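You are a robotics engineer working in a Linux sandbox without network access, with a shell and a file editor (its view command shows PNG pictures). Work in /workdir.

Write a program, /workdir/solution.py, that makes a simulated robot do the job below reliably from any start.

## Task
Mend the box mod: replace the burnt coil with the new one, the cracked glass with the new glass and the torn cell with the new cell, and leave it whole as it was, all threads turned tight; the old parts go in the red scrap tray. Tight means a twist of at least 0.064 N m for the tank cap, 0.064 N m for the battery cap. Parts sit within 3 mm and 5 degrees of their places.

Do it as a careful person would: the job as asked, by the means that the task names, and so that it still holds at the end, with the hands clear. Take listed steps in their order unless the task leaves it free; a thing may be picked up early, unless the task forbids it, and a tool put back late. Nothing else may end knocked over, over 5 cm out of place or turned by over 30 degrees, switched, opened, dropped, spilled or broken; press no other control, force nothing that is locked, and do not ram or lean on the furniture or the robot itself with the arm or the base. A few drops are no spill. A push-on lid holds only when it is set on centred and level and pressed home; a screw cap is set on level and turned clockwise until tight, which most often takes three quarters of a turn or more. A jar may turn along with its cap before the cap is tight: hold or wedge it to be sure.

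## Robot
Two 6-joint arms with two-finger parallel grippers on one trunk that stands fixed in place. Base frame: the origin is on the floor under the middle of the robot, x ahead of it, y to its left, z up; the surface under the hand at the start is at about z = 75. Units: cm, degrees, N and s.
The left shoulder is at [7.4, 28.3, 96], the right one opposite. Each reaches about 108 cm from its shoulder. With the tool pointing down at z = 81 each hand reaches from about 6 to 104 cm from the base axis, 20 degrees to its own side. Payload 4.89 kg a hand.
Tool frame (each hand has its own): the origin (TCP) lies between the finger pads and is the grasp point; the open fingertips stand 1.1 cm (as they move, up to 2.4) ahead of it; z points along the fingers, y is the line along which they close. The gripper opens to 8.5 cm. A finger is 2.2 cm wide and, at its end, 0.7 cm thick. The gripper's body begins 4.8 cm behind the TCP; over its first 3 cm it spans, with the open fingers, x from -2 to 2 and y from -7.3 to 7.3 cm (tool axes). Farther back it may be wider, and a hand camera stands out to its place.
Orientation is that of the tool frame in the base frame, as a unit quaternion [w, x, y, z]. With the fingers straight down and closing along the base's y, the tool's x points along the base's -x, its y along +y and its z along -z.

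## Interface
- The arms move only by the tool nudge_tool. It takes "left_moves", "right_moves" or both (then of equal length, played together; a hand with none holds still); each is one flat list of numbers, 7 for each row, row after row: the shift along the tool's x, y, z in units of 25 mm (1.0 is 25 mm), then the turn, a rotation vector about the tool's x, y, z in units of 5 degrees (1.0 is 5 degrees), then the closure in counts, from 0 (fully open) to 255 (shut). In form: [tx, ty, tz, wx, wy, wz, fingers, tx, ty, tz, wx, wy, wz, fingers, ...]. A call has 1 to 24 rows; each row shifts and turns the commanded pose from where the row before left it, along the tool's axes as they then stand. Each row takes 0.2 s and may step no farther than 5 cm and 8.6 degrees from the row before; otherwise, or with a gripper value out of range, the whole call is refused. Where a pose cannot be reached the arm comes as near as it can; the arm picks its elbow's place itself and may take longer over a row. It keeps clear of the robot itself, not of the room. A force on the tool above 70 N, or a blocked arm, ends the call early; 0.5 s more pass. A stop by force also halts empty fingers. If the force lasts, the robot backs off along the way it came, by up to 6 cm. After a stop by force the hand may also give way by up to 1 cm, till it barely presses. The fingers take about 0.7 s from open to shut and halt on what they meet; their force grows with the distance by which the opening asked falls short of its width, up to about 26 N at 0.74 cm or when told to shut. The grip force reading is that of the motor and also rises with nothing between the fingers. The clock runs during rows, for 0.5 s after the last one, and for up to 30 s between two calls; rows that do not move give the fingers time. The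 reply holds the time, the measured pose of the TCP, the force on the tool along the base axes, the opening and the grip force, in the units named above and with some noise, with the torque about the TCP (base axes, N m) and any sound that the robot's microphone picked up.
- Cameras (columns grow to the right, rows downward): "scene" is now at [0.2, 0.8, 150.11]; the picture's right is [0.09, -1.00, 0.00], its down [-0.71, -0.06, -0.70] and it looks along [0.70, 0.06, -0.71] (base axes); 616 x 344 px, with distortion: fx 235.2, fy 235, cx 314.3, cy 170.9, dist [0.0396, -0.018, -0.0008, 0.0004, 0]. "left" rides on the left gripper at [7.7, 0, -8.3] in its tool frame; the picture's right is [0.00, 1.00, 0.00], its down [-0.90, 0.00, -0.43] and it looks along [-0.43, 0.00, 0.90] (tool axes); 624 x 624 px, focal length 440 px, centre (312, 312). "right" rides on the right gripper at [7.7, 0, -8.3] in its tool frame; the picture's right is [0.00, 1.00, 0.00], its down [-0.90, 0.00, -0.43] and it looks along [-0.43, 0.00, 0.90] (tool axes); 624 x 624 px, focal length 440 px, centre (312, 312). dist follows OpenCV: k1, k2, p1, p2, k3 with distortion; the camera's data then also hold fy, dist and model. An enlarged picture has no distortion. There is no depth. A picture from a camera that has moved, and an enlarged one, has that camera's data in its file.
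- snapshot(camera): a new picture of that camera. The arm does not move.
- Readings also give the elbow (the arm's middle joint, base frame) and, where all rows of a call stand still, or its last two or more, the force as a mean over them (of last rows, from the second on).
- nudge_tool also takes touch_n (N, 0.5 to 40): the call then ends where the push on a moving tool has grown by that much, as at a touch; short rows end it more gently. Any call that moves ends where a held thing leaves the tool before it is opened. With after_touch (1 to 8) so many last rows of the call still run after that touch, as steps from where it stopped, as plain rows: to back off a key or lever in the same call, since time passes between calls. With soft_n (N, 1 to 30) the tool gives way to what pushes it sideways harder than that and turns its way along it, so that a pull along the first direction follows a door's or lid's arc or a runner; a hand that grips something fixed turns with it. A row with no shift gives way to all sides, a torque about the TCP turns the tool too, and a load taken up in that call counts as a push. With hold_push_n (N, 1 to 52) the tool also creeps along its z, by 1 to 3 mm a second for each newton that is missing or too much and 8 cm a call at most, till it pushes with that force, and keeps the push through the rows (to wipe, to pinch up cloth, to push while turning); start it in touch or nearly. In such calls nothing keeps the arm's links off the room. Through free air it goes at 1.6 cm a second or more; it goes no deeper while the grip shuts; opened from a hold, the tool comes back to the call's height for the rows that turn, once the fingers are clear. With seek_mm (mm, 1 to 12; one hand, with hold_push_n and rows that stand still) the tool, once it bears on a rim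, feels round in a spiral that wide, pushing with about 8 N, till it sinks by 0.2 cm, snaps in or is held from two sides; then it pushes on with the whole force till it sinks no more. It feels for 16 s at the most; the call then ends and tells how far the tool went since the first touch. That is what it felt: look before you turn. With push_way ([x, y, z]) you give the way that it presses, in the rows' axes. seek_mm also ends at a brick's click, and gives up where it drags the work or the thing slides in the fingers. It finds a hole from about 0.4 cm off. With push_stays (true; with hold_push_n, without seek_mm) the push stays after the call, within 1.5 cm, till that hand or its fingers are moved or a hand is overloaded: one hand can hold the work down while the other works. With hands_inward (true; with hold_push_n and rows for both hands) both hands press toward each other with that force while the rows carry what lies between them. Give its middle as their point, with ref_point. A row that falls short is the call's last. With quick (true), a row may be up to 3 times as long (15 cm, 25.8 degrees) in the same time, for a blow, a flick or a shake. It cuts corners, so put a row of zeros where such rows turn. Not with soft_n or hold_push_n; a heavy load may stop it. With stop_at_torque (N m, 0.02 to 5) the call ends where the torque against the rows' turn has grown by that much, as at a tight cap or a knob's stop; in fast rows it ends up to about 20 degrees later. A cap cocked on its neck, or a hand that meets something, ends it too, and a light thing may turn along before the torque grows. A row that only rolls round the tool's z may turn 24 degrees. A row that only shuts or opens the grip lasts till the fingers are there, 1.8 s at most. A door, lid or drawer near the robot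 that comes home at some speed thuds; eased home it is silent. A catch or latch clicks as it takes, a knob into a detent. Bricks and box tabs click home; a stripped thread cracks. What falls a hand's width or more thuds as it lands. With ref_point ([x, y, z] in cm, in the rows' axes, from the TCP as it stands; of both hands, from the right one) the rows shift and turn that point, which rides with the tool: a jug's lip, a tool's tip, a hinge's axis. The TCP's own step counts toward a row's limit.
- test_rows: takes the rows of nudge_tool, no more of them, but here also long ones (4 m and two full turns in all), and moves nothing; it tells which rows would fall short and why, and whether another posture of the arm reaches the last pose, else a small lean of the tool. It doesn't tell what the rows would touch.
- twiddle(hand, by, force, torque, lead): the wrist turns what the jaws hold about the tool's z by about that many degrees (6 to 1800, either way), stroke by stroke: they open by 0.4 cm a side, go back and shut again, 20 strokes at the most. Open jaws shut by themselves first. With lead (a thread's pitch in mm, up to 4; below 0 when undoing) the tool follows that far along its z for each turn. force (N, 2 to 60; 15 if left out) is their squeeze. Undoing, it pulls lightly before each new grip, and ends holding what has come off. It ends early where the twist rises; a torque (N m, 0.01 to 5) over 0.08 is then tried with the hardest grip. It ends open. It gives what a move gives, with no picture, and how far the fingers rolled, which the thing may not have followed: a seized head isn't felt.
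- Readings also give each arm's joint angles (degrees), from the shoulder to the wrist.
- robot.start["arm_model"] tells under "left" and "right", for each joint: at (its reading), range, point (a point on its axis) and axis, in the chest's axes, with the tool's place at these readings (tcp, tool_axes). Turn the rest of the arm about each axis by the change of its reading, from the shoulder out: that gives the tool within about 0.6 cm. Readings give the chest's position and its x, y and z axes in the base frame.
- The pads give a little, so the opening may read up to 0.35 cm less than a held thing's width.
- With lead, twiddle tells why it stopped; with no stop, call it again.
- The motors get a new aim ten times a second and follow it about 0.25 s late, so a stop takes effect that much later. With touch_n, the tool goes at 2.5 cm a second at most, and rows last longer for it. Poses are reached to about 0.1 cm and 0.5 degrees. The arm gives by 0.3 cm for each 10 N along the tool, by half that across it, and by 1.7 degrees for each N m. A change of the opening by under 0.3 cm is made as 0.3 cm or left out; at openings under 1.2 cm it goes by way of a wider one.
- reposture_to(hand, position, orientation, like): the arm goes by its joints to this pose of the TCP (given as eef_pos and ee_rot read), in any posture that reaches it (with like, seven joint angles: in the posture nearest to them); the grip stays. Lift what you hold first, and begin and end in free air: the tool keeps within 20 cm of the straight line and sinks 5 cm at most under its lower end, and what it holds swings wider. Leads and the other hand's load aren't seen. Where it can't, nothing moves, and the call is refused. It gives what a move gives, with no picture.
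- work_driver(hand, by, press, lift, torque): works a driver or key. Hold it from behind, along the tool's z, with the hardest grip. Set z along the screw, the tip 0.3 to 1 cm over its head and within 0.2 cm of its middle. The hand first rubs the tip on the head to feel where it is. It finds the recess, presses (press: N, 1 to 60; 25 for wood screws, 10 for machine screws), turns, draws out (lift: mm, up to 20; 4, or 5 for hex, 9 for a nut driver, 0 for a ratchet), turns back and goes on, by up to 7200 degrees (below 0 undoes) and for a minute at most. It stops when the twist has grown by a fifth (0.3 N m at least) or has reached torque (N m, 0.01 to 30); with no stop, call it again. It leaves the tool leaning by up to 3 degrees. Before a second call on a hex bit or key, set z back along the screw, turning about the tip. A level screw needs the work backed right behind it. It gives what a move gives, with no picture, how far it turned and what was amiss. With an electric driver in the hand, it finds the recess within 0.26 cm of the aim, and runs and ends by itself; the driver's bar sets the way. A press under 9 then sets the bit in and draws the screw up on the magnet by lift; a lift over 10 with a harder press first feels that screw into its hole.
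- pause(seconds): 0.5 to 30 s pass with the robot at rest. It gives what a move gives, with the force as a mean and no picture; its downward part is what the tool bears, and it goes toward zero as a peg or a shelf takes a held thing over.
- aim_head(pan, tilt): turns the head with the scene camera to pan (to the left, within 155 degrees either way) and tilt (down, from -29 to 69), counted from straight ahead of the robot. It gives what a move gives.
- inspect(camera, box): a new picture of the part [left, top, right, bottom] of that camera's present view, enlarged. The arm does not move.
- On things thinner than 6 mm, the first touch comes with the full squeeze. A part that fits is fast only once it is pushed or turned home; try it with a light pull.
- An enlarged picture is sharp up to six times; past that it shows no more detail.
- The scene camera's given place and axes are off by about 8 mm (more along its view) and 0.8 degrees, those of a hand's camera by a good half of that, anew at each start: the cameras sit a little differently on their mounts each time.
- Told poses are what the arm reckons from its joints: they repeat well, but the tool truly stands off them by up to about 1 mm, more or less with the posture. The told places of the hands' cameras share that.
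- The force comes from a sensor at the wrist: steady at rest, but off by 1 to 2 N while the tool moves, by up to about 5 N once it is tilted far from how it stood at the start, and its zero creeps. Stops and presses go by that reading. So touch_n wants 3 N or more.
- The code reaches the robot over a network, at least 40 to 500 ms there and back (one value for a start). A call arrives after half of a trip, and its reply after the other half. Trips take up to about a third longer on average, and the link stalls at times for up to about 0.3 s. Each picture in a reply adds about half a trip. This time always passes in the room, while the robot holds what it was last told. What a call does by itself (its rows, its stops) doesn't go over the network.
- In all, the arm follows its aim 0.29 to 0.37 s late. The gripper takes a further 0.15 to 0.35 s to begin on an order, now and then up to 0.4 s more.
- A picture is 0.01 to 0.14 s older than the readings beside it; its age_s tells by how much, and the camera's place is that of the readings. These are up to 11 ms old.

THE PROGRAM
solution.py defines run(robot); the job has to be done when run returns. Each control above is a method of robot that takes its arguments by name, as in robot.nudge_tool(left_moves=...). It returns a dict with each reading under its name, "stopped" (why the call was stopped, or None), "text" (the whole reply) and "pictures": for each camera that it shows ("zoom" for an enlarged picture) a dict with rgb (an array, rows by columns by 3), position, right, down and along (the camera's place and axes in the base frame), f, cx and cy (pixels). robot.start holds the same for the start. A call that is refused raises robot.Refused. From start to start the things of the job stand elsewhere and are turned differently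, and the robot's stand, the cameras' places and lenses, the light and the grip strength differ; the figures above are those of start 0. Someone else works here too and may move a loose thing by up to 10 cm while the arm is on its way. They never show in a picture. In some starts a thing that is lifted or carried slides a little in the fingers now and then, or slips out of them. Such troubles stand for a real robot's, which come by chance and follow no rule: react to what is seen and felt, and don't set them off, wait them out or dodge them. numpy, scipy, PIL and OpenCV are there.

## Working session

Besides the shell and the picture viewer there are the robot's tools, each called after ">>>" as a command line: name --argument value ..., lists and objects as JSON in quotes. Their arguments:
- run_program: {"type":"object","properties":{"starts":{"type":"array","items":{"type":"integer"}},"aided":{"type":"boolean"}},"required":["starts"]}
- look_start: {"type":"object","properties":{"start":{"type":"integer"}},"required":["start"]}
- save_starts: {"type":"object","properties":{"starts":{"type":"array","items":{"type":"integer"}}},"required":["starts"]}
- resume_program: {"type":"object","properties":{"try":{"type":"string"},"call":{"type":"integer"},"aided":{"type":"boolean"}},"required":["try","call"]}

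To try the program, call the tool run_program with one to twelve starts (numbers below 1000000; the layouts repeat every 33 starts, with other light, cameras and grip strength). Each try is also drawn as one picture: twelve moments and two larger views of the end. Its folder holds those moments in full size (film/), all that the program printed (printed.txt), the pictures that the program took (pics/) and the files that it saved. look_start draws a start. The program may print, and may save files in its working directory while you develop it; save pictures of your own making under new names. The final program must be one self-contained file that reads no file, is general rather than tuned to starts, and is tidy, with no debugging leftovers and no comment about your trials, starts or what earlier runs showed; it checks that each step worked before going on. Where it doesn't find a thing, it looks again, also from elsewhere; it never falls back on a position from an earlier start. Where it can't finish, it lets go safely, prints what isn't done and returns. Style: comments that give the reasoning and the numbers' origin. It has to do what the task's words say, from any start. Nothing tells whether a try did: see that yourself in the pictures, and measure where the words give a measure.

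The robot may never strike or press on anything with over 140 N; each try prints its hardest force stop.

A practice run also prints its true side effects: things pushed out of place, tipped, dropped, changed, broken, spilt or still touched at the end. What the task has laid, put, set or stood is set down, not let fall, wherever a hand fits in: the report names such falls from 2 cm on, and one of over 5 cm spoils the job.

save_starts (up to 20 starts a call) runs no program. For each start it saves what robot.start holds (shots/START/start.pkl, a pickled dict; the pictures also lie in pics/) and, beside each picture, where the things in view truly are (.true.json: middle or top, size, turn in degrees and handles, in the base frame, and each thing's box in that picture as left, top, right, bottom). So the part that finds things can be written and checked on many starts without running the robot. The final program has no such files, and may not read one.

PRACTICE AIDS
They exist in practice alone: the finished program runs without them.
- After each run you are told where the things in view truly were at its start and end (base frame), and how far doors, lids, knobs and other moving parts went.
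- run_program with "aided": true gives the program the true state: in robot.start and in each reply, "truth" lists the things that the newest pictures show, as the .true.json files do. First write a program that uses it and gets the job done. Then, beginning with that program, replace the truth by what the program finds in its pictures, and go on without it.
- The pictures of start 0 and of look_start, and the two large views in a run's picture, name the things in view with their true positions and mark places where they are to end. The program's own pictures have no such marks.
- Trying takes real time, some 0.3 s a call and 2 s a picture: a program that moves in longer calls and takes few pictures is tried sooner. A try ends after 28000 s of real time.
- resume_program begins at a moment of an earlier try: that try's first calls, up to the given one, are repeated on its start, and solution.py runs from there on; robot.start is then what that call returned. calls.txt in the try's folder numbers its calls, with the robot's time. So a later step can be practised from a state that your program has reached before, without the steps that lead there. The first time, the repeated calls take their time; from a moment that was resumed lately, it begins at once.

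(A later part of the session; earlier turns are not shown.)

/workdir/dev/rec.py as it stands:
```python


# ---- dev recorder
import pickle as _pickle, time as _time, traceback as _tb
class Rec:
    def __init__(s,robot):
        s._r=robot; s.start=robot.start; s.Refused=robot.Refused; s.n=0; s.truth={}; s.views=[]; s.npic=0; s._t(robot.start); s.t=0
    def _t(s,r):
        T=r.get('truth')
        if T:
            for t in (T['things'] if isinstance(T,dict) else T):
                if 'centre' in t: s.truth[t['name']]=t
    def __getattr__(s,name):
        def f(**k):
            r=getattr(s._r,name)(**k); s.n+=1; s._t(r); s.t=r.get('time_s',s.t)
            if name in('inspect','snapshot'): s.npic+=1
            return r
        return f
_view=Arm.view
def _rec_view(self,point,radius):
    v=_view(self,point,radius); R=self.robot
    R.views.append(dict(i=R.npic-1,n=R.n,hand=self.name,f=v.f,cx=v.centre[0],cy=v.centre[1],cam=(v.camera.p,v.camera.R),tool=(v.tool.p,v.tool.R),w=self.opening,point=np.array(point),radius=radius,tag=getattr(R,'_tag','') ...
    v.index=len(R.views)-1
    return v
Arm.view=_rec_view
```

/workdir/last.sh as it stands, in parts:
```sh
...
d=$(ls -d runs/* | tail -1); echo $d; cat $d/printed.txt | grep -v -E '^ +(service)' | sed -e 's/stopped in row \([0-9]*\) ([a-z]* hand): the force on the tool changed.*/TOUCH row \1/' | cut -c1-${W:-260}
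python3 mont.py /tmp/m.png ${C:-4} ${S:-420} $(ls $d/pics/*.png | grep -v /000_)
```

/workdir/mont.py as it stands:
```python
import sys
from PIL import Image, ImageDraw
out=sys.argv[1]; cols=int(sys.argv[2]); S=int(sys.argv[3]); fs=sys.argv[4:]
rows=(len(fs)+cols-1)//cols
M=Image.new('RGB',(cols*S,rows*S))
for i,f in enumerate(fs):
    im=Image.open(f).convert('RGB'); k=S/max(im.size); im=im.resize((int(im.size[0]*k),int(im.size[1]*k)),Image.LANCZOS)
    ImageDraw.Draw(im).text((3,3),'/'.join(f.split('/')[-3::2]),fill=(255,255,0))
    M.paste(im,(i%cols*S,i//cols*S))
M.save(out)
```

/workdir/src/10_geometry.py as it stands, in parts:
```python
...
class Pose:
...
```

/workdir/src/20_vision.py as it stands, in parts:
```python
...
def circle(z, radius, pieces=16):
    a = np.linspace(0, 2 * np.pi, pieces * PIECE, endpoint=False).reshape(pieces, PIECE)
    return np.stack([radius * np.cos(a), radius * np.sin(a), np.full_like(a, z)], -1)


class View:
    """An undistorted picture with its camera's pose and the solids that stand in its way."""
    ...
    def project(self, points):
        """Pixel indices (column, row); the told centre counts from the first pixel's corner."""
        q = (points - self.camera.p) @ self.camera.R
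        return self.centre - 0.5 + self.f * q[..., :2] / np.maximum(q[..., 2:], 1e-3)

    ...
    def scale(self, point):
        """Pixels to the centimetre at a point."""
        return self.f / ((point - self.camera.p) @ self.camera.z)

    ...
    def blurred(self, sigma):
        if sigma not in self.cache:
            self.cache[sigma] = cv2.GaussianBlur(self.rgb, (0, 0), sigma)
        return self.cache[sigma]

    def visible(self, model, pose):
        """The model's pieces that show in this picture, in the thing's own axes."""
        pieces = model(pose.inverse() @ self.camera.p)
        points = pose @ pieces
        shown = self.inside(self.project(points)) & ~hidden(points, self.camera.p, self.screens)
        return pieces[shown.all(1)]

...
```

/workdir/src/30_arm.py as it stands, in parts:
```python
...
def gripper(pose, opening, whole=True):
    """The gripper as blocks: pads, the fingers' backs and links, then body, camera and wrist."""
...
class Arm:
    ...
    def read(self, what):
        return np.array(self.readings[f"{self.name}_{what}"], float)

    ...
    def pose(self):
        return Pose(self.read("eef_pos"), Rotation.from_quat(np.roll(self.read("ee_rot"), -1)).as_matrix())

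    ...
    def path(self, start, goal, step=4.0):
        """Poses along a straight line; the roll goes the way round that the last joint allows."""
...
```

>>> run_program --starts '[11,12,13,14,15,16,17,18,19]' --aided true

```text
start 11: the program ran to its end; ended at 72 s after 40 calls; force stops 0; side effects: none; picture: runs/021_start11/film.png
truly, at the start (base frame, cm): new glass middle [89.7, 6.2, 76.7], turned -116.0 degrees; new cell middle [76.6, 1.1, 75.9], turned -93.0 degrees; new coil middle [79.4, 11.9, 75.6], turned -141.0 degrees; tank cap middle [84.8, -10.3, 88.0], turned -90.0 degrees; battery cap middle [84.8, -14.1, 84.5], turned -90.0 degrees; cracked glass middle [84.8, -10.3, 85.9], turned -90.0 degrees; scrap tray top [85.8, -34.1, 75.7], turned -89.0 degrees; red scrap tray middle [85.8, -34.1, 76.5], turned -89.0 degrees
truly, at the end (base frame, cm): new glass middle [89.7, 6.2, 76.7], turned -116.0 degrees; new cell middle [76.6, 1.1, 75.9], turned -93.0 degrees; new coil middle [79.4, 11.9, 75.6], turned -141.0 degrees; tank cap middle [84.8, -10.3, 88.0], turned -90.0 degrees; battery cap middle [84.8, -14.1, 84.5], turned -90.0 degrees; cracked glass middle [84.8, -10.3, 85.9], turned -90.0 degrees; scrap tray top [85.8, -34.1, 75.7], turned -89.0 degrees; box mod middle [84.8, -12.2, 80.5], turned -90.0 degrees; service cradle middle [84.8, -12.2, 77.0], turned -90.0 degrees; new parts holder middle [84.8, 7.0, 76.3], turned -90.0 degrees; charging lead middle [105.0, 5.2, 75.5]; USB plug middle [107.4, -0.7, 75.8], turned -123.0 degrees; assembled e-cigarette's cartridge middle [107.8, -7.2, 75.8], turned 178.0 degrees; assembled e-cigarette's atomiser middle [107.7, -8.9, 75.8], turned 178.0 degrees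; mains adapter middle [109.3, 3.4, 76.5], turned -124.0 degrees; assembled e-cigarette's battery middle [107.6, -12.9, 75.8], turned 178.0 degrees
truly, parts that move: 12 V socket switch turns from -12 (shut) to 12 (open) degrees: -12 at the start, -12 to -12 on the way, -12 at the end; outlet B switch turns from -12 (shut) to 12 (open) degrees: -12 at the start, -12 to -12 on the way, -12 at the end; puff tester's pump knob slides from 0 (shut) to 78 (open) mm: -0 at the start, -0 to -0 on the way, -0 at the end; blister cover turns from 0 (shut) to 120 (open) degrees: -0 at the start, -0 to -0 on the way, -0 at the end
0.9967231750488281
0.9996687769889832

start 12: the program ran to its end; ended at 85 s after 40 calls; force stops 0; side effects: none; picture: runs/021_start12/film.png
truly, at the start (base frame, cm): new glass middle [90.5, 18.8, 76.7], turned 32.0 degrees; new cell middle [79.0, 20.1, 78.2], turned 107.0 degrees; new coil middle [81.1, 27.5, 75.9], turned 86.0 degrees; tank cap middle [84.8, 9.7, 88.0], turned -90.0 degrees; battery cap middle [84.8, 5.9, 84.5], turned -90.0 degrees; cracked glass middle [84.8, 9.7, 85.9], turned -90.0 degrees; scrap tray top [92.0, -14.8, 75.7], turned -87.0 degrees; red scrap tray middle [92.0, -14.8, 76.5], turned -87.0 degrees
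truly, at the end (base frame, cm): new glass middle [90.5, 18.8, 76.7], turned 32.0 degrees; new cell middle [79.0, 20.1, 78.2], turned 107.0 degrees; new coil middle [81.1, 27.5, 75.9], turned 86.0 degrees; tank cap middle [84.8, 9.7, 88.0], turned -90.0 degrees; battery cap middle [84.8, 5.9, 84.5], turned -90.0 degrees; cracked glass middle [84.8, 9.7, 85.9], turned -90.0 degrees; scrap tray top [92.0, -14.8, 75.7], turned -87.0 degrees; box mod middle [84.8, 7.8, 80.5], turned -90.0 degrees; new parts holder middle [89.4, 30.9, 76.3], turned -84.0 degrees; service cradle middle [84.8, 7.8, 77.0], turned -90.0 degrees; charging lead middle [105.0, 25.2, 75.5]; USB plug middle [107.4, 19.2, 75.8], turned -123.0 degrees; mains adapter middle [109.3, 23.4, 76.5], turned -124.0 degrees; assembled e-cigarette's cartridge middle [107.8, 12.8, 75.8], turned 178.0 degrees; assembled e-cigarette's atomiser middle [107.8, 11.0, 75.8], turned 178.0 degrees; assembled e-cigarette's battery middle [107.6, 7.0, 75.8], turned 178.0 degrees
truly, parts that move: puff tester's pump knob slides from 0 (shut) to 78 (open) mm: -0 at the start, -0 to -0 on the way, -0 at the end; battery test key slides from 0 (shut) to 2 (open) mm: -0 at the start, -0 to -0 on the way, -0 at the end; near tobacco pack's tray slides from 0 (shut) to 78 (open) mm: 0 at the start, 0 to 0 on the way, 0 at the end; adapter's folding pins turns from 0 (shut) to 90 (open) degrees: 0 at the start, 0 to 0 on the way, 0 at the end; blister cover turns from 0 (shut) to 120 (open) degrees: -0 at the start, -0 to -0 on the way, -0 at the end
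0.9994699358940125
0.9570527672767639

start 13: the program ran to its end; ended at 63 s after 40 calls; force stops 0; side effects: none; picture: runs/021_start13/film.png
truly, at the start (base frame, cm): new glass middle [84.1, 9.6, 76.7], turned 14.0 degrees; new cell middle [74.1, 22.1, 78.2], turned 106.0 degrees; new coil middle [85.6, 22.2, 75.9], turned 114.0 degrees; tank cap middle [79.8, -0.3, 88.0], turned -90.0 degrees; battery cap middle [79.8, -4.1, 84.5], turned -90.0 degrees; cracked glass middle [79.8, -0.3, 85.9], turned -90.0 degrees; scrap tray top [84.6, -21.2, 75.7], turned -108.0 degrees; box mod middle [79.8, -2.2, 80.5], turned -90.0 degrees; red scrap tray middle [84.6, -21.2, 76.5], turned -108.0 degrees; service cradle middle [79.8, -2.2, 77.0], turned -90.0 degrees; new parts holder middle [79.8, 17.0, 76.3], turned -90.0 degrees
truly, at the end (base frame, cm): new glass middle [84.1, 9.6, 76.7], turned 14.0 degrees; new cell middle [74.1, 22.1, 78.2], turned 106.0 degrees; new coil middle [85.6, 22.2, 75.9], turned 114.0 degrees; tank cap middle [79.8, -0.3, 88.0], turned -90.0 degrees; battery cap middle [79.8, -4.1, 84.5], turned -90.0 degrees; cracked glass middle [79.8, -0.3, 85.9], turned -90.0 degrees; scrap tray top [84.6, -21.2, 75.7], turned -108.0 degrees; new parts holder middle [79.8, 17.0, 76.3], turned -90.0 degrees; box mod middle [79.8, -2.2, 80.5], turned -90.0 degrees; service cradle middle [79.8, -2.2, 77.0], turned -90.0 degrees; charging lead middle [100.0, 15.2, 75.5]; mains adapter middle [104.3, 13.4, 76.5], turned -124.0 degrees; USB plug middle [102.4, 9.3, 75.8], turned -123.0 degrees; assembled e-cigarette's cartridge middle [102.8, 2.8, 75.8], turned 178.0 degrees; 12 V socket switch middle [101.4,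 41.2, 80.7], turned to -12.0 degrees (shut -12.0, open 12.0); assembled e-cigarette's atomiser middle [102.7, 1.0, 75.8], turned 178.0 degrees
truly, parts that move: 12 V socket switch turns from -12 (shut) to 12 (open) degrees: -12 at the start, -12 to -12 on the way, -12 at the end; puff tester's pump knob slides from 0 (shut) to 78 (open) mm: -0 at the start, -0 to -0 on the way, -0 at the end; near tobacco pack's tray slides from 0 (shut) to 78 (open) mm: 0 at the start, 0 to 0 on the way, 0 at the end; adapter's folding pins turns from 0 (shut) to 90 (open) degrees: 0 at the start, 0 to 0 on the way, 0 at the end; blister cover turns from 0 (shut) to 120 (open) degrees: -0 at the start, -0 to -0 on the way, -0 at the end
0.9848752617835999
0.9874515533447266

start 14: the program ran to its end; ended at 86 s after 41 calls; force stops 0; side effects: none; picture: runs/021_start14/film.png
truly, at the start (base frame, cm): new glass middle [92.1, -2.1, 76.5], turned 56.0 degrees; new cell middle [79.7, 7.4, 78.2], turned 80.0 degrees; new coil middle [83.7, 15.9, 75.9], turned -150.0 degrees; tank cap middle [84.8, -10.3, 88.0], turned -90.0 degrees; battery cap middle [84.8, -14.1, 84.5], turned -90.0 degrees; cracked glass middle [84.8, -10.3, 85.9], turned -90.0 degrees; scrap tray top [92.1, -31.2, 75.7], turned -97.0 degrees
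truly, at the end (base frame, cm): new glass middle [92.1, -2.1, 76.5], turned 56.0 degrees; new cell middle [79.7, 7.4, 78.2], turned 80.0 degrees; new coil middle [83.7, 15.9, 75.9], turned -150.0 degrees; tank cap middle [84.8, -10.3, 88.0], turned -90.0 degrees; battery cap middle [84.8, -14.1, 84.5], turned -90.0 degrees; cracked glass middle [84.8, -10.3, 85.9], turned -90.0 degrees; new parts holder middle [86.5, 6.2, 76.3], turned -86.0 degrees; box mod middle [84.8, -12.2, 80.5], turned -90.0 degrees; service cradle middle [84.8, -12.2, 77.0], turned -90.0 degrees; charging lead middle [105.0, 5.2, 75.5]; USB plug middle [107.4, -0.7, 75.8], turned -123.0 degrees; mains adapter middle [109.3, 3.4, 76.5], turned -124.0 degrees; assembled e-cigarette's cartridge middle [107.8, -7.2, 75.8], turned 178.0 degrees; assembled e-cigarette's atomiser middle [107.7, -8.9, 75.8], turned 178.0 degrees; assembled e-cigarette's battery middle [107.6, -12.9, 75.8], turned 178.0 degrees; tobacco cartridge pack middle [113.4, 2.1, 76.0], turned -127.0 degrees
truly, parts that move: 12 V socket switch turns from -12 (shut) to 12 (open) degrees: -12 at the start, -12 to -12 on the way, -12 at the end; outlet B switch turns from -12 (shut) to 12 (open) degrees: -12 at the start, -12 to -12 on the way, -12 at the end; puff tester's pump knob slides from 0 (shut) to 78 (open) mm: -0 at the start, -0 to -0 on the way, -0 at the end; blister cover turns from 0 (shut) to 120 (open) degrees: -0 at the start, -0 to -0 on the way, -0 at the end
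0.9840299487113953
0.9999509453773499

start 15: the program ran to its end; ended at 63 s after 40 calls; force stops 0; side effects: none; picture: runs/021_start15/film.png
truly, at the start (base frame, cm): new glass middle [85.3, 19.3, 76.7], turned 51.0 degrees; new cell middle [74.4, 13.0, 78.2], turned -130.0 degrees; new coil middle [74.1, 3.3, 75.6], turned 138.0 degrees; tank cap middle [79.8, -5.3, 88.0], turned -90.0 degrees; battery cap middle [79.8, -9.1, 84.5], turned -90.0 degrees; cracked glass middle [79.8, -5.3, 85.9], turned -90.0 degrees; scrap tray top [86.4, -26.9, 75.7], turned -78.0 degrees; new parts holder middle [79.8, 12.0, 76.3], turned -90.0 degrees; box mod middle [79.8, -7.2, 80.5], turned -90.0 degrees
truly, at the end (base frame, cm): new glass middle [85.3, 19.3, 76.7], turned 51.0 degrees; new cell middle [74.4, 13.0, 78.2], turned -130.0 degrees; new coil middle [74.1, 3.3, 75.6], turned 138.0 degrees; tank cap middle [79.8, -5.3, 88.0], turned -90.0 degrees; battery cap middle [79.8, -9.1, 84.5], turned -90.0 degrees; cracked glass middle [79.8, -5.3, 85.9], turned -90.0 degrees; scrap tray top [86.4, -26.9, 75.7], turned -78.0 degrees; new parts holder middle [79.8, 12.0, 76.3], turned -90.0 degrees; box mod middle [79.8, -7.2, 80.5], turned -90.0 degrees; service cradle middle [79.8, -7.2, 77.0], turned -90.0 degrees; charging lead middle [100.0, 10.2, 75.5]; USB plug middle [102.4, 4.3, 75.8], turned -123.0 degrees; mains adapter middle [104.3, 8.4, 76.5], turned -124.0 degrees; assembled e-cigarette's battery middle [102.6, -8.0, 75.8], turned 178.0 degrees; tobacco cartridge pack middle [108.4, 7.1, 76.0], turned -127.0 degrees; near tobacco pack's tray middle [108.4, 7.1, 75.6], slid to 0.0 (shut 0.0, open 7.8)
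truly, parts that move: 12 V socket switch turns from -12 (shut) to 12 (open) degrees: -12 at the start, -12 to -12 on the way, -12 at the end; outlet B switch turns from -12 (shut) to 12 (open) degrees: -12 at the start, -12 to -12 on the way, -12 at the end; puff tester's pump knob slides from 0 (shut) to 78 (open) mm: -0 at the start, -0 to -0 on the way, -0 at the end; near tobacco pack's tray slides from 0 (shut) to 78 (open) mm: 0 at the start, 0 to 0 on the way, 0 at the end; adapter's folding pins turns from 0 (shut) to 90 (open) degrees: 0 at the start, 0 to 0 on the way, 0 at the end; blister cover turns from 0 (shut) to 120 (open) degrees: -0 at the start, -0 to -0 on the way, -0 at the end
0.9825283288955688
0.9954261779785156

start 16: the program ran to its end; ended at 76 s after 42 calls; force stops 0; side effects: none; picture: runs/021_start16/film.png
truly, at the start (base frame, cm): new glass middle [85.8, 15.8, 76.6], turned 35.0 degrees; new cell middle [84.6, 5.3, 78.2], turned 20.0 degrees; new coil middle [91.9, -1.7, 75.9], turned 165.0 degrees; tank cap middle [89.8, -10.3, 88.0], turned -90.0 degrees; battery cap middle [89.8, -14.1, 84.5], turned -90.0 degrees; cracked glass middle [89.8, -10.3, 85.9], turned -90.0 degrees; scrap tray top [92.3, -35.7, 75.7], turned -88.0 degrees; box mod middle [89.8, -12.2, 80.5], turned -90.0 degrees; red scrap tray middle [92.3, -35.7, 76.5], turned -88.0 degrees
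truly, at the end (base frame, cm): new glass middle [85.8, 15.8, 76.6], turned 35.0 degrees; new cell middle [84.6, 5.3, 78.2], turned 20.0 degrees; new coil middle [91.9, -1.7, 75.9], turned 165.0 degrees; tank cap middle [89.8, -10.3, 88.0], turned -90.0 degrees; battery cap middle [89.8, -14.1, 84.5], turned -90.0 degrees; cracked glass middle [89.8, -10.3, 85.9], turned -90.0 degrees; scrap tray top [92.3, -35.7, 75.7], turned -88.0 degrees; new parts holder middle [92.2, 8.1, 76.3], turned -77.0 degrees; box mod middle [89.8, -12.2, 80.5], turned -90.0 degrees; service cradle middle [89.8, -12.2, 77.0], turned -90.0 degrees; charging lead middle [110.0, 5.2, 75.5]; mains adapter middle [114.3, 3.4, 76.5], turned -124.0 degrees; USB plug middle [112.4, -0.8, 75.8], turned -123.0 degrees; assembled e-cigarette's cartridge middle [112.8, -7.2, 75.8], turned 178.0 degrees; tobacco cartridge pack middle [118.4, 2.1, 76.0], turned -127.0 degrees; assembled e-cigarette's battery middle [112.6, -13.0, 75.8], turned 178.0 degrees
truly, parts that move: 12 V socket switch turns from -12 (shut) to 12 (open) degrees: -12 at the start, -12 to -12 on the way, -12 at the end; outlet B switch turns from -12 (shut) to 12 (open) degrees: -12 at the start, -12 to -12 on the way, -12 at the end; puff tester's pump knob slides from 0 (shut) to 78 (open) mm: -0 at the start, -0 to -0 on the way, -0 at the end; near tobacco pack's tray slides from 0 (shut) to 78 (open) mm: 0 at the start, 0 to 0 on the way, 0 at the end; blister cover turns from 0 (shut) to 120 (open) degrees: -0 at the start, -0 to -0 on the way, -0 at the end
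0.9617599844932556
0.9992100596427917

start 17: the program ran to its end; ended at 67 s after 40 calls; force stops 0; side effects: none; picture: runs/021_start17/film.png
truly, at the start (base frame, cm): new glass middle [91.2, 23.8, 76.5], turned -95.0 degrees; new cell middle [83.3, 8.0, 78.5], turned -179.0 degrees; tank cap middle [84.8, -0.3, 88.0], turned -90.0 degrees; battery cap middle [84.8, -4.1, 84.5], turned -90.0 degrees; cracked glass middle [84.8, -0.3, 85.9], turned -90.0 degrees; scrap tray top [86.9, -22.0, 75.7], turned -91.0 degrees; new parts holder middle [84.8, 17.0, 76.3], turned -90.0 degrees
truly, at the end (base frame, cm): new glass middle [91.2, 23.8, 76.5], turned -95.0 degrees; new cell middle [83.3, 8.0, 78.5], turned -179.0 degrees; new coil middle [89.7, 9.8, 75.9], turned -21.0 degrees; tank cap middle [84.8, -0.3, 88.0], turned -90.0 degrees; battery cap middle [84.8, -4.1, 84.5], turned -90.0 degrees; cracked glass middle [84.8, -0.3, 85.9], turned -90.0 degrees; scrap tray top [86.9, -22.0, 75.7], turned -91.0 degrees; new parts holder middle [84.8, 17.0, 76.3], turned -90.0 degrees; box mod middle [84.8, -2.2, 80.5], turned -90.0 degrees; service cradle middle [84.8, -2.2, 77.0], turned -90.0 degrees; charging lead middle [105.0, 15.2, 75.5]; USB plug middle [107.4, 9.2, 75.8], turned -123.0 degrees; mains adapter middle [109.3, 13.4, 76.5], turned -124.0 degrees; assembled e-cigarette's battery middle [107.6, -3.0, 75.8], turned 178.0 degrees; tobacco cartridge pack middle [113.4, 12.1, 76.0], turned -127.0 degrees; near tobacco pack's tray middle [113.4, 12.1, 75.6], slid to 0.0 (shut 0.0, open 7.8)
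truly, parts that move: 12 V socket switch turns from -12 (shut) to 12 (open) degrees: -12 at the start, -12 to -12 on the way, -12 at the end; puff tester's pump knob slides from 0 (shut) to 78 (open) mm: -0 at the start, -0 to -0 on the way, -0 at the end; outlet B switch turns from -12 (shut) to 12 (open) degrees: -12 at the start, -12 to -12 on the way, -12 at the end; near tobacco pack's tray slides from 0 (shut) to 78 (open) mm: 0 at the start, 0 to 0 on the way, 0 at the end; blister cover turns from 0 (shut) to 120 (open) degrees: -0 at the start, -0 to -0 on the way, -0 at the end
0.9916778802871704
0.9861112236976624

start 18: the program ran to its end; ended at 100 s after 42 calls; force stops 0; side effects: none; picture: runs/021_start18/film.png
truly, at the start (base frame, cm): new glass middle [84.3, 0.9, 76.4], turned -152.0 degrees; new cell middle [84.1, 12.2, 78.2], turned 135.0 degrees; new coil middle [95.0, 11.4, 75.9], turned -155.0 degrees; tank cap middle [89.8, -10.3, 88.0], turned -90.0 degrees; battery cap middle [89.8, -14.1, 84.5], turned -90.0 degrees; cracked glass middle [89.8, -10.3, 85.9], turned -90.0 degrees; scrap tray top [93.2, -33.9, 75.7], turned -106.0 degrees
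truly, at the end (base frame, cm): new glass middle [84.3, 0.9, 76.4], turned -152.0 degrees; new cell middle [84.1, 12.2, 78.2], turned 135.0 degrees; new coil middle [95.0, 11.4, 75.9], turned -155.0 degrees; tank cap middle [89.8, -10.3, 88.0], turned -90.0 degrees; battery cap middle [89.8, -14.1, 84.5], turned -90.0 degrees; cracked glass middle [89.8, -10.3, 85.9], turned -90.0 degrees; scrap tray top [93.2, -33.9, 75.7], turned -106.0 degrees; new parts holder middle [89.8, 7.0, 76.3], turned -90.0 degrees; box mod middle [89.8, -12.2, 80.5], turned -90.0 degrees; service cradle middle [89.8, -12.2, 77.0], turned -90.0 degrees; charging lead middle [110.0, 5.2, 75.5]; mains adapter middle [114.3, 3.4, 76.5], turned -124.0 degrees; USB plug middle [112.4, -0.7, 75.8], turned -123.0 degrees; assembled e-cigarette's cartridge middle [112.8, -7.2, 75.8], turned 178.0 degrees; 12 V socket switch middle [111.4, 31.2, 80.7], turned to -12.0 degrees (shut -12.0, open 12.0); assembled e-cigarette's atomiser middle [112.7, -8.9, 75.8], turned 178.0 degrees
truly, parts that move: 12 V socket switch turns from -12 (shut) to 12 (open) degrees: -12 at the start, -12 to -12 on the way, -12 at the end; outlet B switch turns from -12 (shut) to 12 (open) degrees: -12 at the start, -12 to -12 on the way, -12 at the end; puff tester's pump knob slides from 0 (shut) to 78 (open) mm: -0 at the start, -0 to -0 on the way, -0 at the end; blister cover turns from 0 (shut) to 120 (open) degrees: -0 at the start, -0 to -0 on the way, -0 at the end
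0.9867597222328186
0.9877999424934387

start 19: the program ran to its end; ended at 69 s after 38 calls; force stops 0; side effects: none; picture: runs/021_start19/film.png
truly, at the start (base frame, cm): new glass middle [74.5, 14.8, 76.4], turned -76.0 degrees; new cell middle [74.7, 26.5, 78.2], turned 86.0 degrees; new coil middle [80.7, 13.0, 75.9], turned 161.0 degrees; tank cap middle [79.8, 4.7, 88.0], turned -90.0 degrees; battery cap middle [79.8, 0.9, 84.5], turned -90.0 degrees; cracked glass middle [79.8, 4.7, 85.9], turned -90.0 degrees; scrap tray top [83.7, -16.0, 75.7], turned -116.0 degrees; new parts holder middle [82.4, 24.1, 76.3], turned -83.0 degrees; box mod middle [79.8, 2.8, 80.5], turned -90.0 degrees
truly, at the end (base frame, cm): new glass middle [74.5, 14.8, 76.4], turned -76.0 degrees; new cell middle [74.7, 26.5, 78.2], turned 86.0 degrees; new coil middle [80.7, 13.0, 75.9], turned 161.0 degrees; tank cap middle [79.8, 4.7, 88.0], turned -90.0 degrees; battery cap middle [79.8, 0.9, 84.5], turned -90.0 degrees; cracked glass middle [79.8, 4.7, 85.9], turned -90.0 degrees; scrap tray top [83.7, -16.0, 75.7], turned -116.0 degrees; new parts holder middle [82.4, 24.1, 76.3], turned -83.0 degrees; box mod middle [79.8, 2.8, 80.5], turned -90.0 degrees; service cradle middle [79.8, 2.8, 77.0], turned -90.0 degrees; charging lead middle [100.0, 20.2, 75.5]; mains adapter middle [104.3, 18.4, 76.5], turned -124.0 degrees; USB plug middle [102.4, 14.3, 75.8], turned -123.0 degrees; assembled e-cigarette's cartridge middle [102.8, 7.8, 75.8], turned 178.0 degrees; 12 V socket switch middle [101.4, 46.2, 80.7], turned to -12.0 degrees (shut -12.0, open 12.0); assembled e-cigarette's atomiser middle [102.7, 6.0, 75.8], turned 178.0 degrees
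truly, parts that move: puff tester's pump knob slides from 0 (shut) to 78 (open) mm: -0 at the start, -0 to -0 on the way, -0 at the end; 12 V socket switch turns from -12 (shut) to 12 (open) degrees: -12 at the start, -12 to -12 on the way, -12 at the end; near tobacco pack's tray slides from 0 (shut) to 78 (open) mm: 0 at the start, 0 to 0 on the way, 0 at the end; adapter's folding pins turns from 0 (shut) to 90 (open) degrees: 0 at the start, 0 to 0 on the way, 0 at the end; blister cover turns from 0 (shut) to 120 (open) degrees: -0 at the start, -0 to -0 on the way, -0 at the end
0.9853183627128601
0.9963110685348511
```

```bash
cd /workdir
cat > dev/data.py <<'E'
import glob,pickle,time,sys,os
from PIL import Image
exec(''.join(open(f).read() for f in sorted(glob.glob('src/[1234]*.py'))))
np.set_printoptions(precision=2,suppress=True,linewidth=200)
def load(d,tag=None):
    fs=[f for f in sorted(glob.glob(d+'/pics/*.png'),key=lambda f:int(os.path.basename(f).split('_')[0])) if '/000_' not in f]; out=[]
    for j,m in enumerate(pickle.load(open(d+'/views.pkl','rb'))):
        if tag is not None and not (tag(m,j) if callable(tag) else m['tag']==tag): continue
        tool=Pose(*m['tool'])
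        v=View(dict(rgb=np.array(Image.open(fs[m['i']]).convert('RGB')),f=m['f'],cx=m['cx'],cy=m['cy']),Pose(*m['cam']),gripper(tool,m['w'],False))
        v.tool=tool; v.m=m; v.file=fs[m['i']]; v.j=j; out.append(v)
    return out
SETS=sorted(glob.glob('runs/019_*')+glob.glob('runs/02[01]_*'),key=lambda d:int(d.split('start')[1])%33)
def sheet(ims,cols,size,out='/tmp/m.png',labels=None):
    rows=(len(ims)+cols-1)//cols; M=np.zeros((rows*size,cols*size,3),np.uint8)
    for i,im in enumerate(ims):
        im=np.clip(im,0,255).astype(np.uint8)
        if im.ndim==2: im=np.dstack([im]*3)
        t=cv2.resize(im,(size,size),interpolation=cv2.INTER_AREA)
        if labels: cv2.putText(t,str(labels[i]),(2,12),0,.42,(255,255,0),1)
        M[i//cols*size:(i//cols+1)*size,i%cols*size:(i%cols+1)*size]=t
    Image.fromarray(M).save(out)
def overlay(v,model,pose,col=(255,0,255),im=None,r=1):
    im=np.clip(v.rgb,0,255).astype(np.uint8).copy() if im is None else im
    p=v.visible(model,pose)
    if len(p):
        for u in v.project(pose@p).reshape(-1,2): cv2.circle(im,(int(round(u[0]*8)),int(round(u[1]*8))),8*r,col,-1,cv2.LINE_AA,3)
    return im
def crop(v,im,P,rad):
    u=v.project(np.array(P,float)); h=int(rad*v.scale(np.array(P,float))); return cv2.getRectSubPix(im,(2*h,2*h),(float(u[0]),float(u[1])))
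E
cat > /tmp/a.py <<'E'
exec(open('dev/data.py').read())
ims=[];L=[]
for n in('new glass','new coil','new cell'):
  for d in SETS:
    v=load(d,n)[0]; ims.append(v.rgb); L.append(d.split('start')[1])
sheet(ims,10,190,labels=L)
E
python3 /tmp/a.py
```

```text
(no output)
```

View /tmp/m.png

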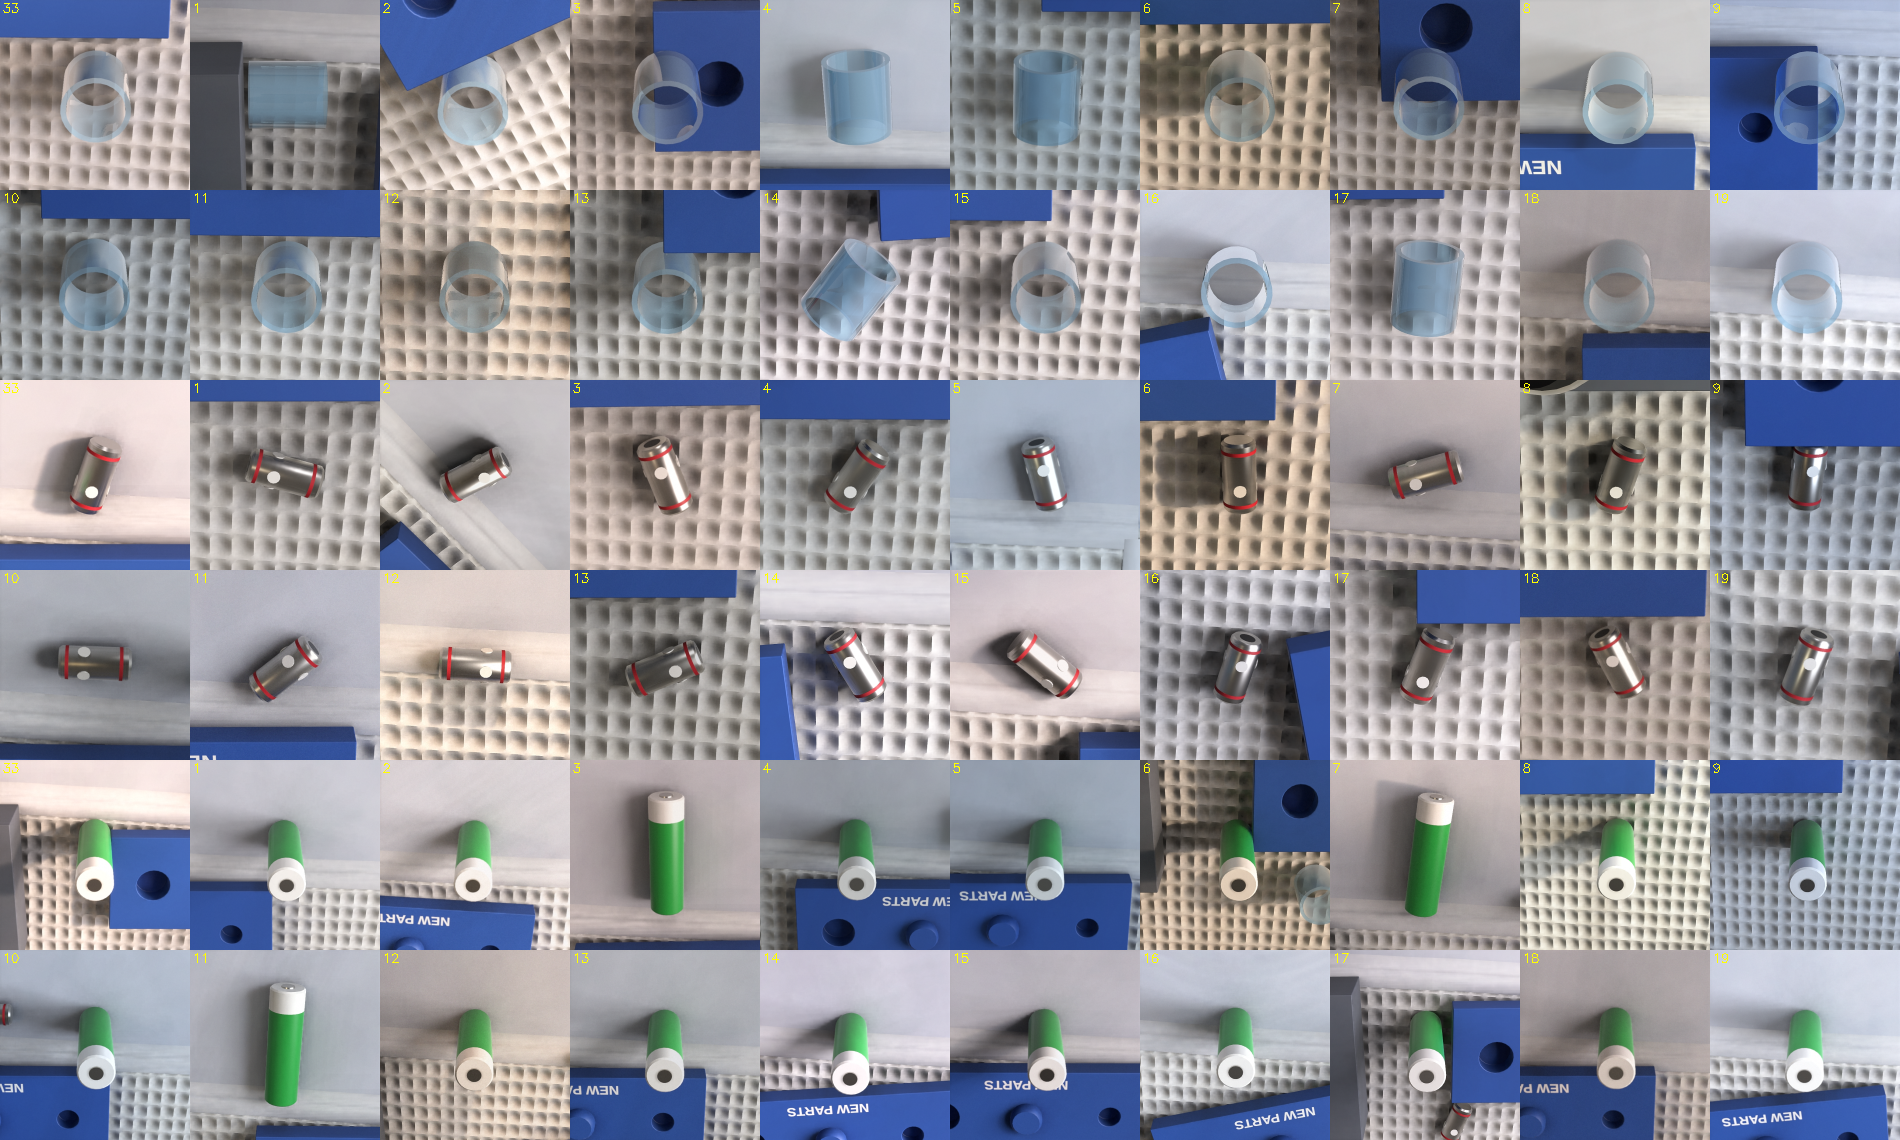

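```bash
cd /workdir; cat > /tmp/a.py <<'E'
exec(open('dev/data.py').read())
ims=[];L=[]
for d in SETS:
    vs=load(d,'wide'); P=np.array(load(d,'new glass')[0].m['point'])
    v=min(vs,key=lambda v:np.abs(v.project(P)-312).max())
    l=np.log(v.blurred(1.0)+10); c=np.dstack([l[...,0]-l[...,1],l[...,2]-l[...,1]])
    neutral=(np.abs(c).max(-1)<.35)&(l[...,1]>np.log(60))
    c-=np.median(c[neutral],0)
    im=np.dstack([128+c[...,0]*500,128+0*c[...,0],128+c[...,1]*500])
    ims.append(im); L.append(d.split('start')[1])
sheet(ims,5,300,labels=L)
E
python3 /tmp/a.py
```

```text
(no output)
```

View /tmp/m.png

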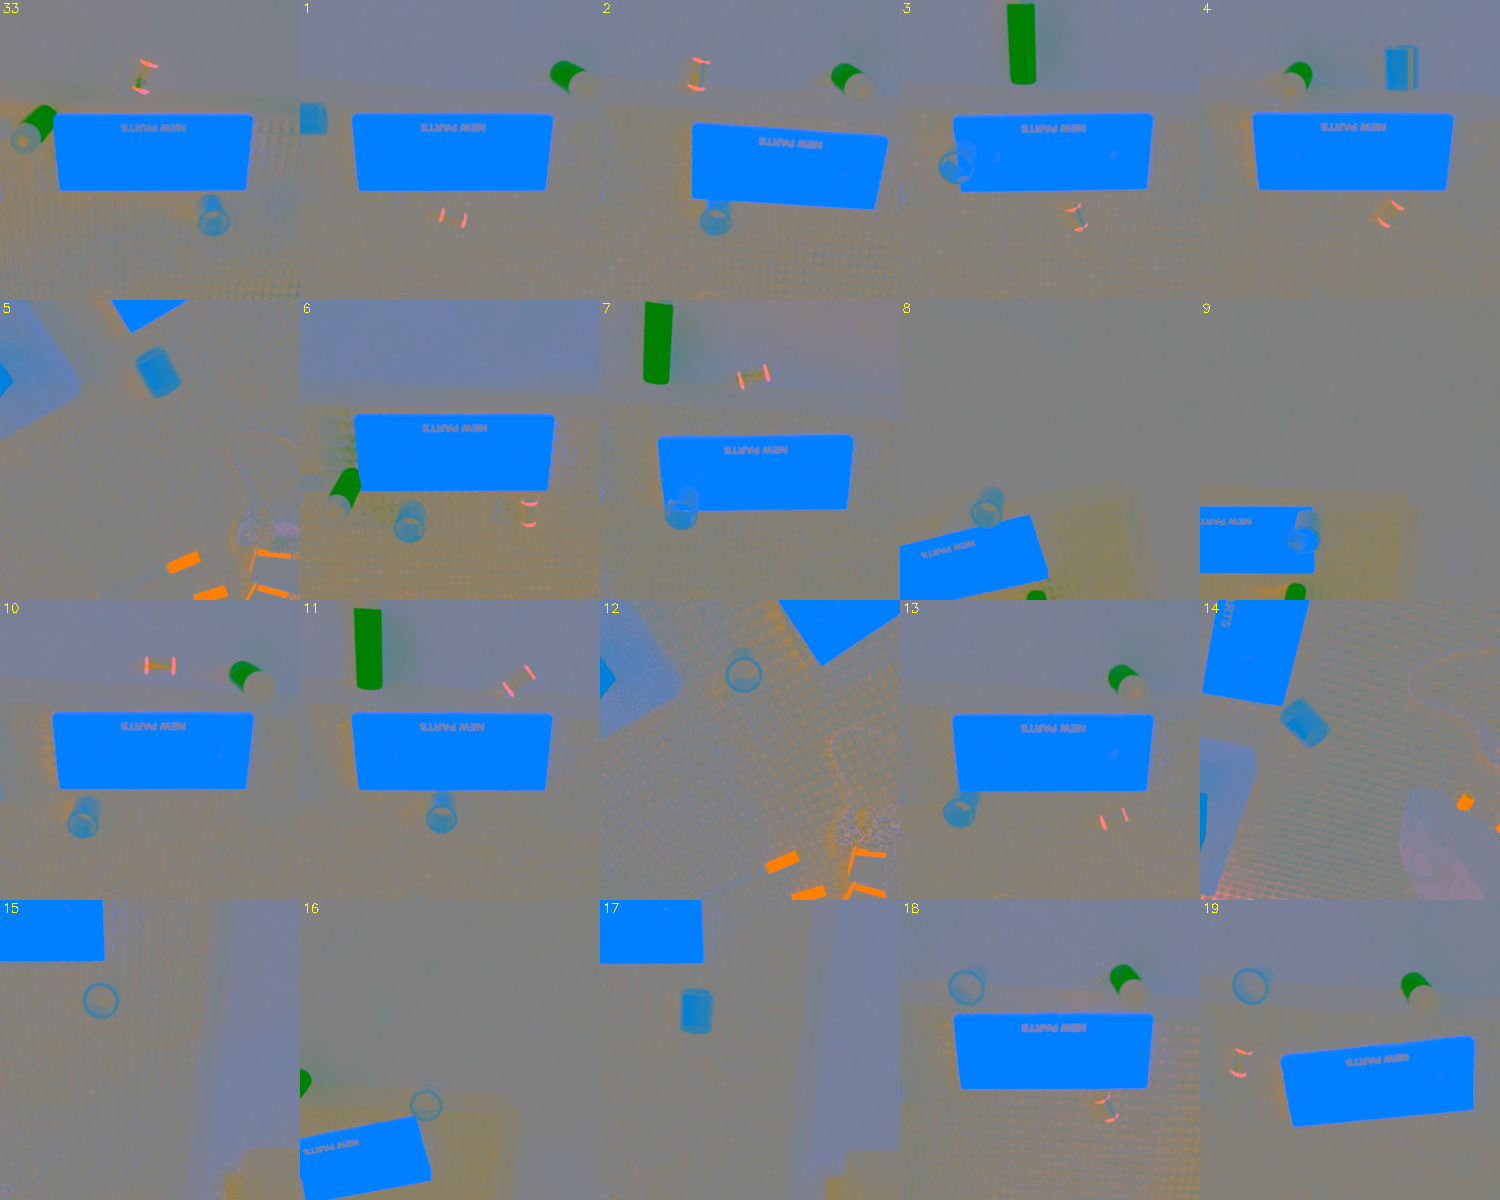

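```bash
cd /workdir; python3 mont.py /tmp/m.png 6 310 $(ls runs/007_start0/pics/*zoom.png runs/010_start0/pics/*zoom.png runs/013_start0/pics/*zoom.png runs/012_start0/pics/*zoom.png| head -24); ls runs/007_start0/pics/*zoom.png runs/010_start0/pics/*zoom.png runs/013_start0/pics/*zoom.png runs/012_start0/pics/*zoom.png| wc -l
```

```text
21
```

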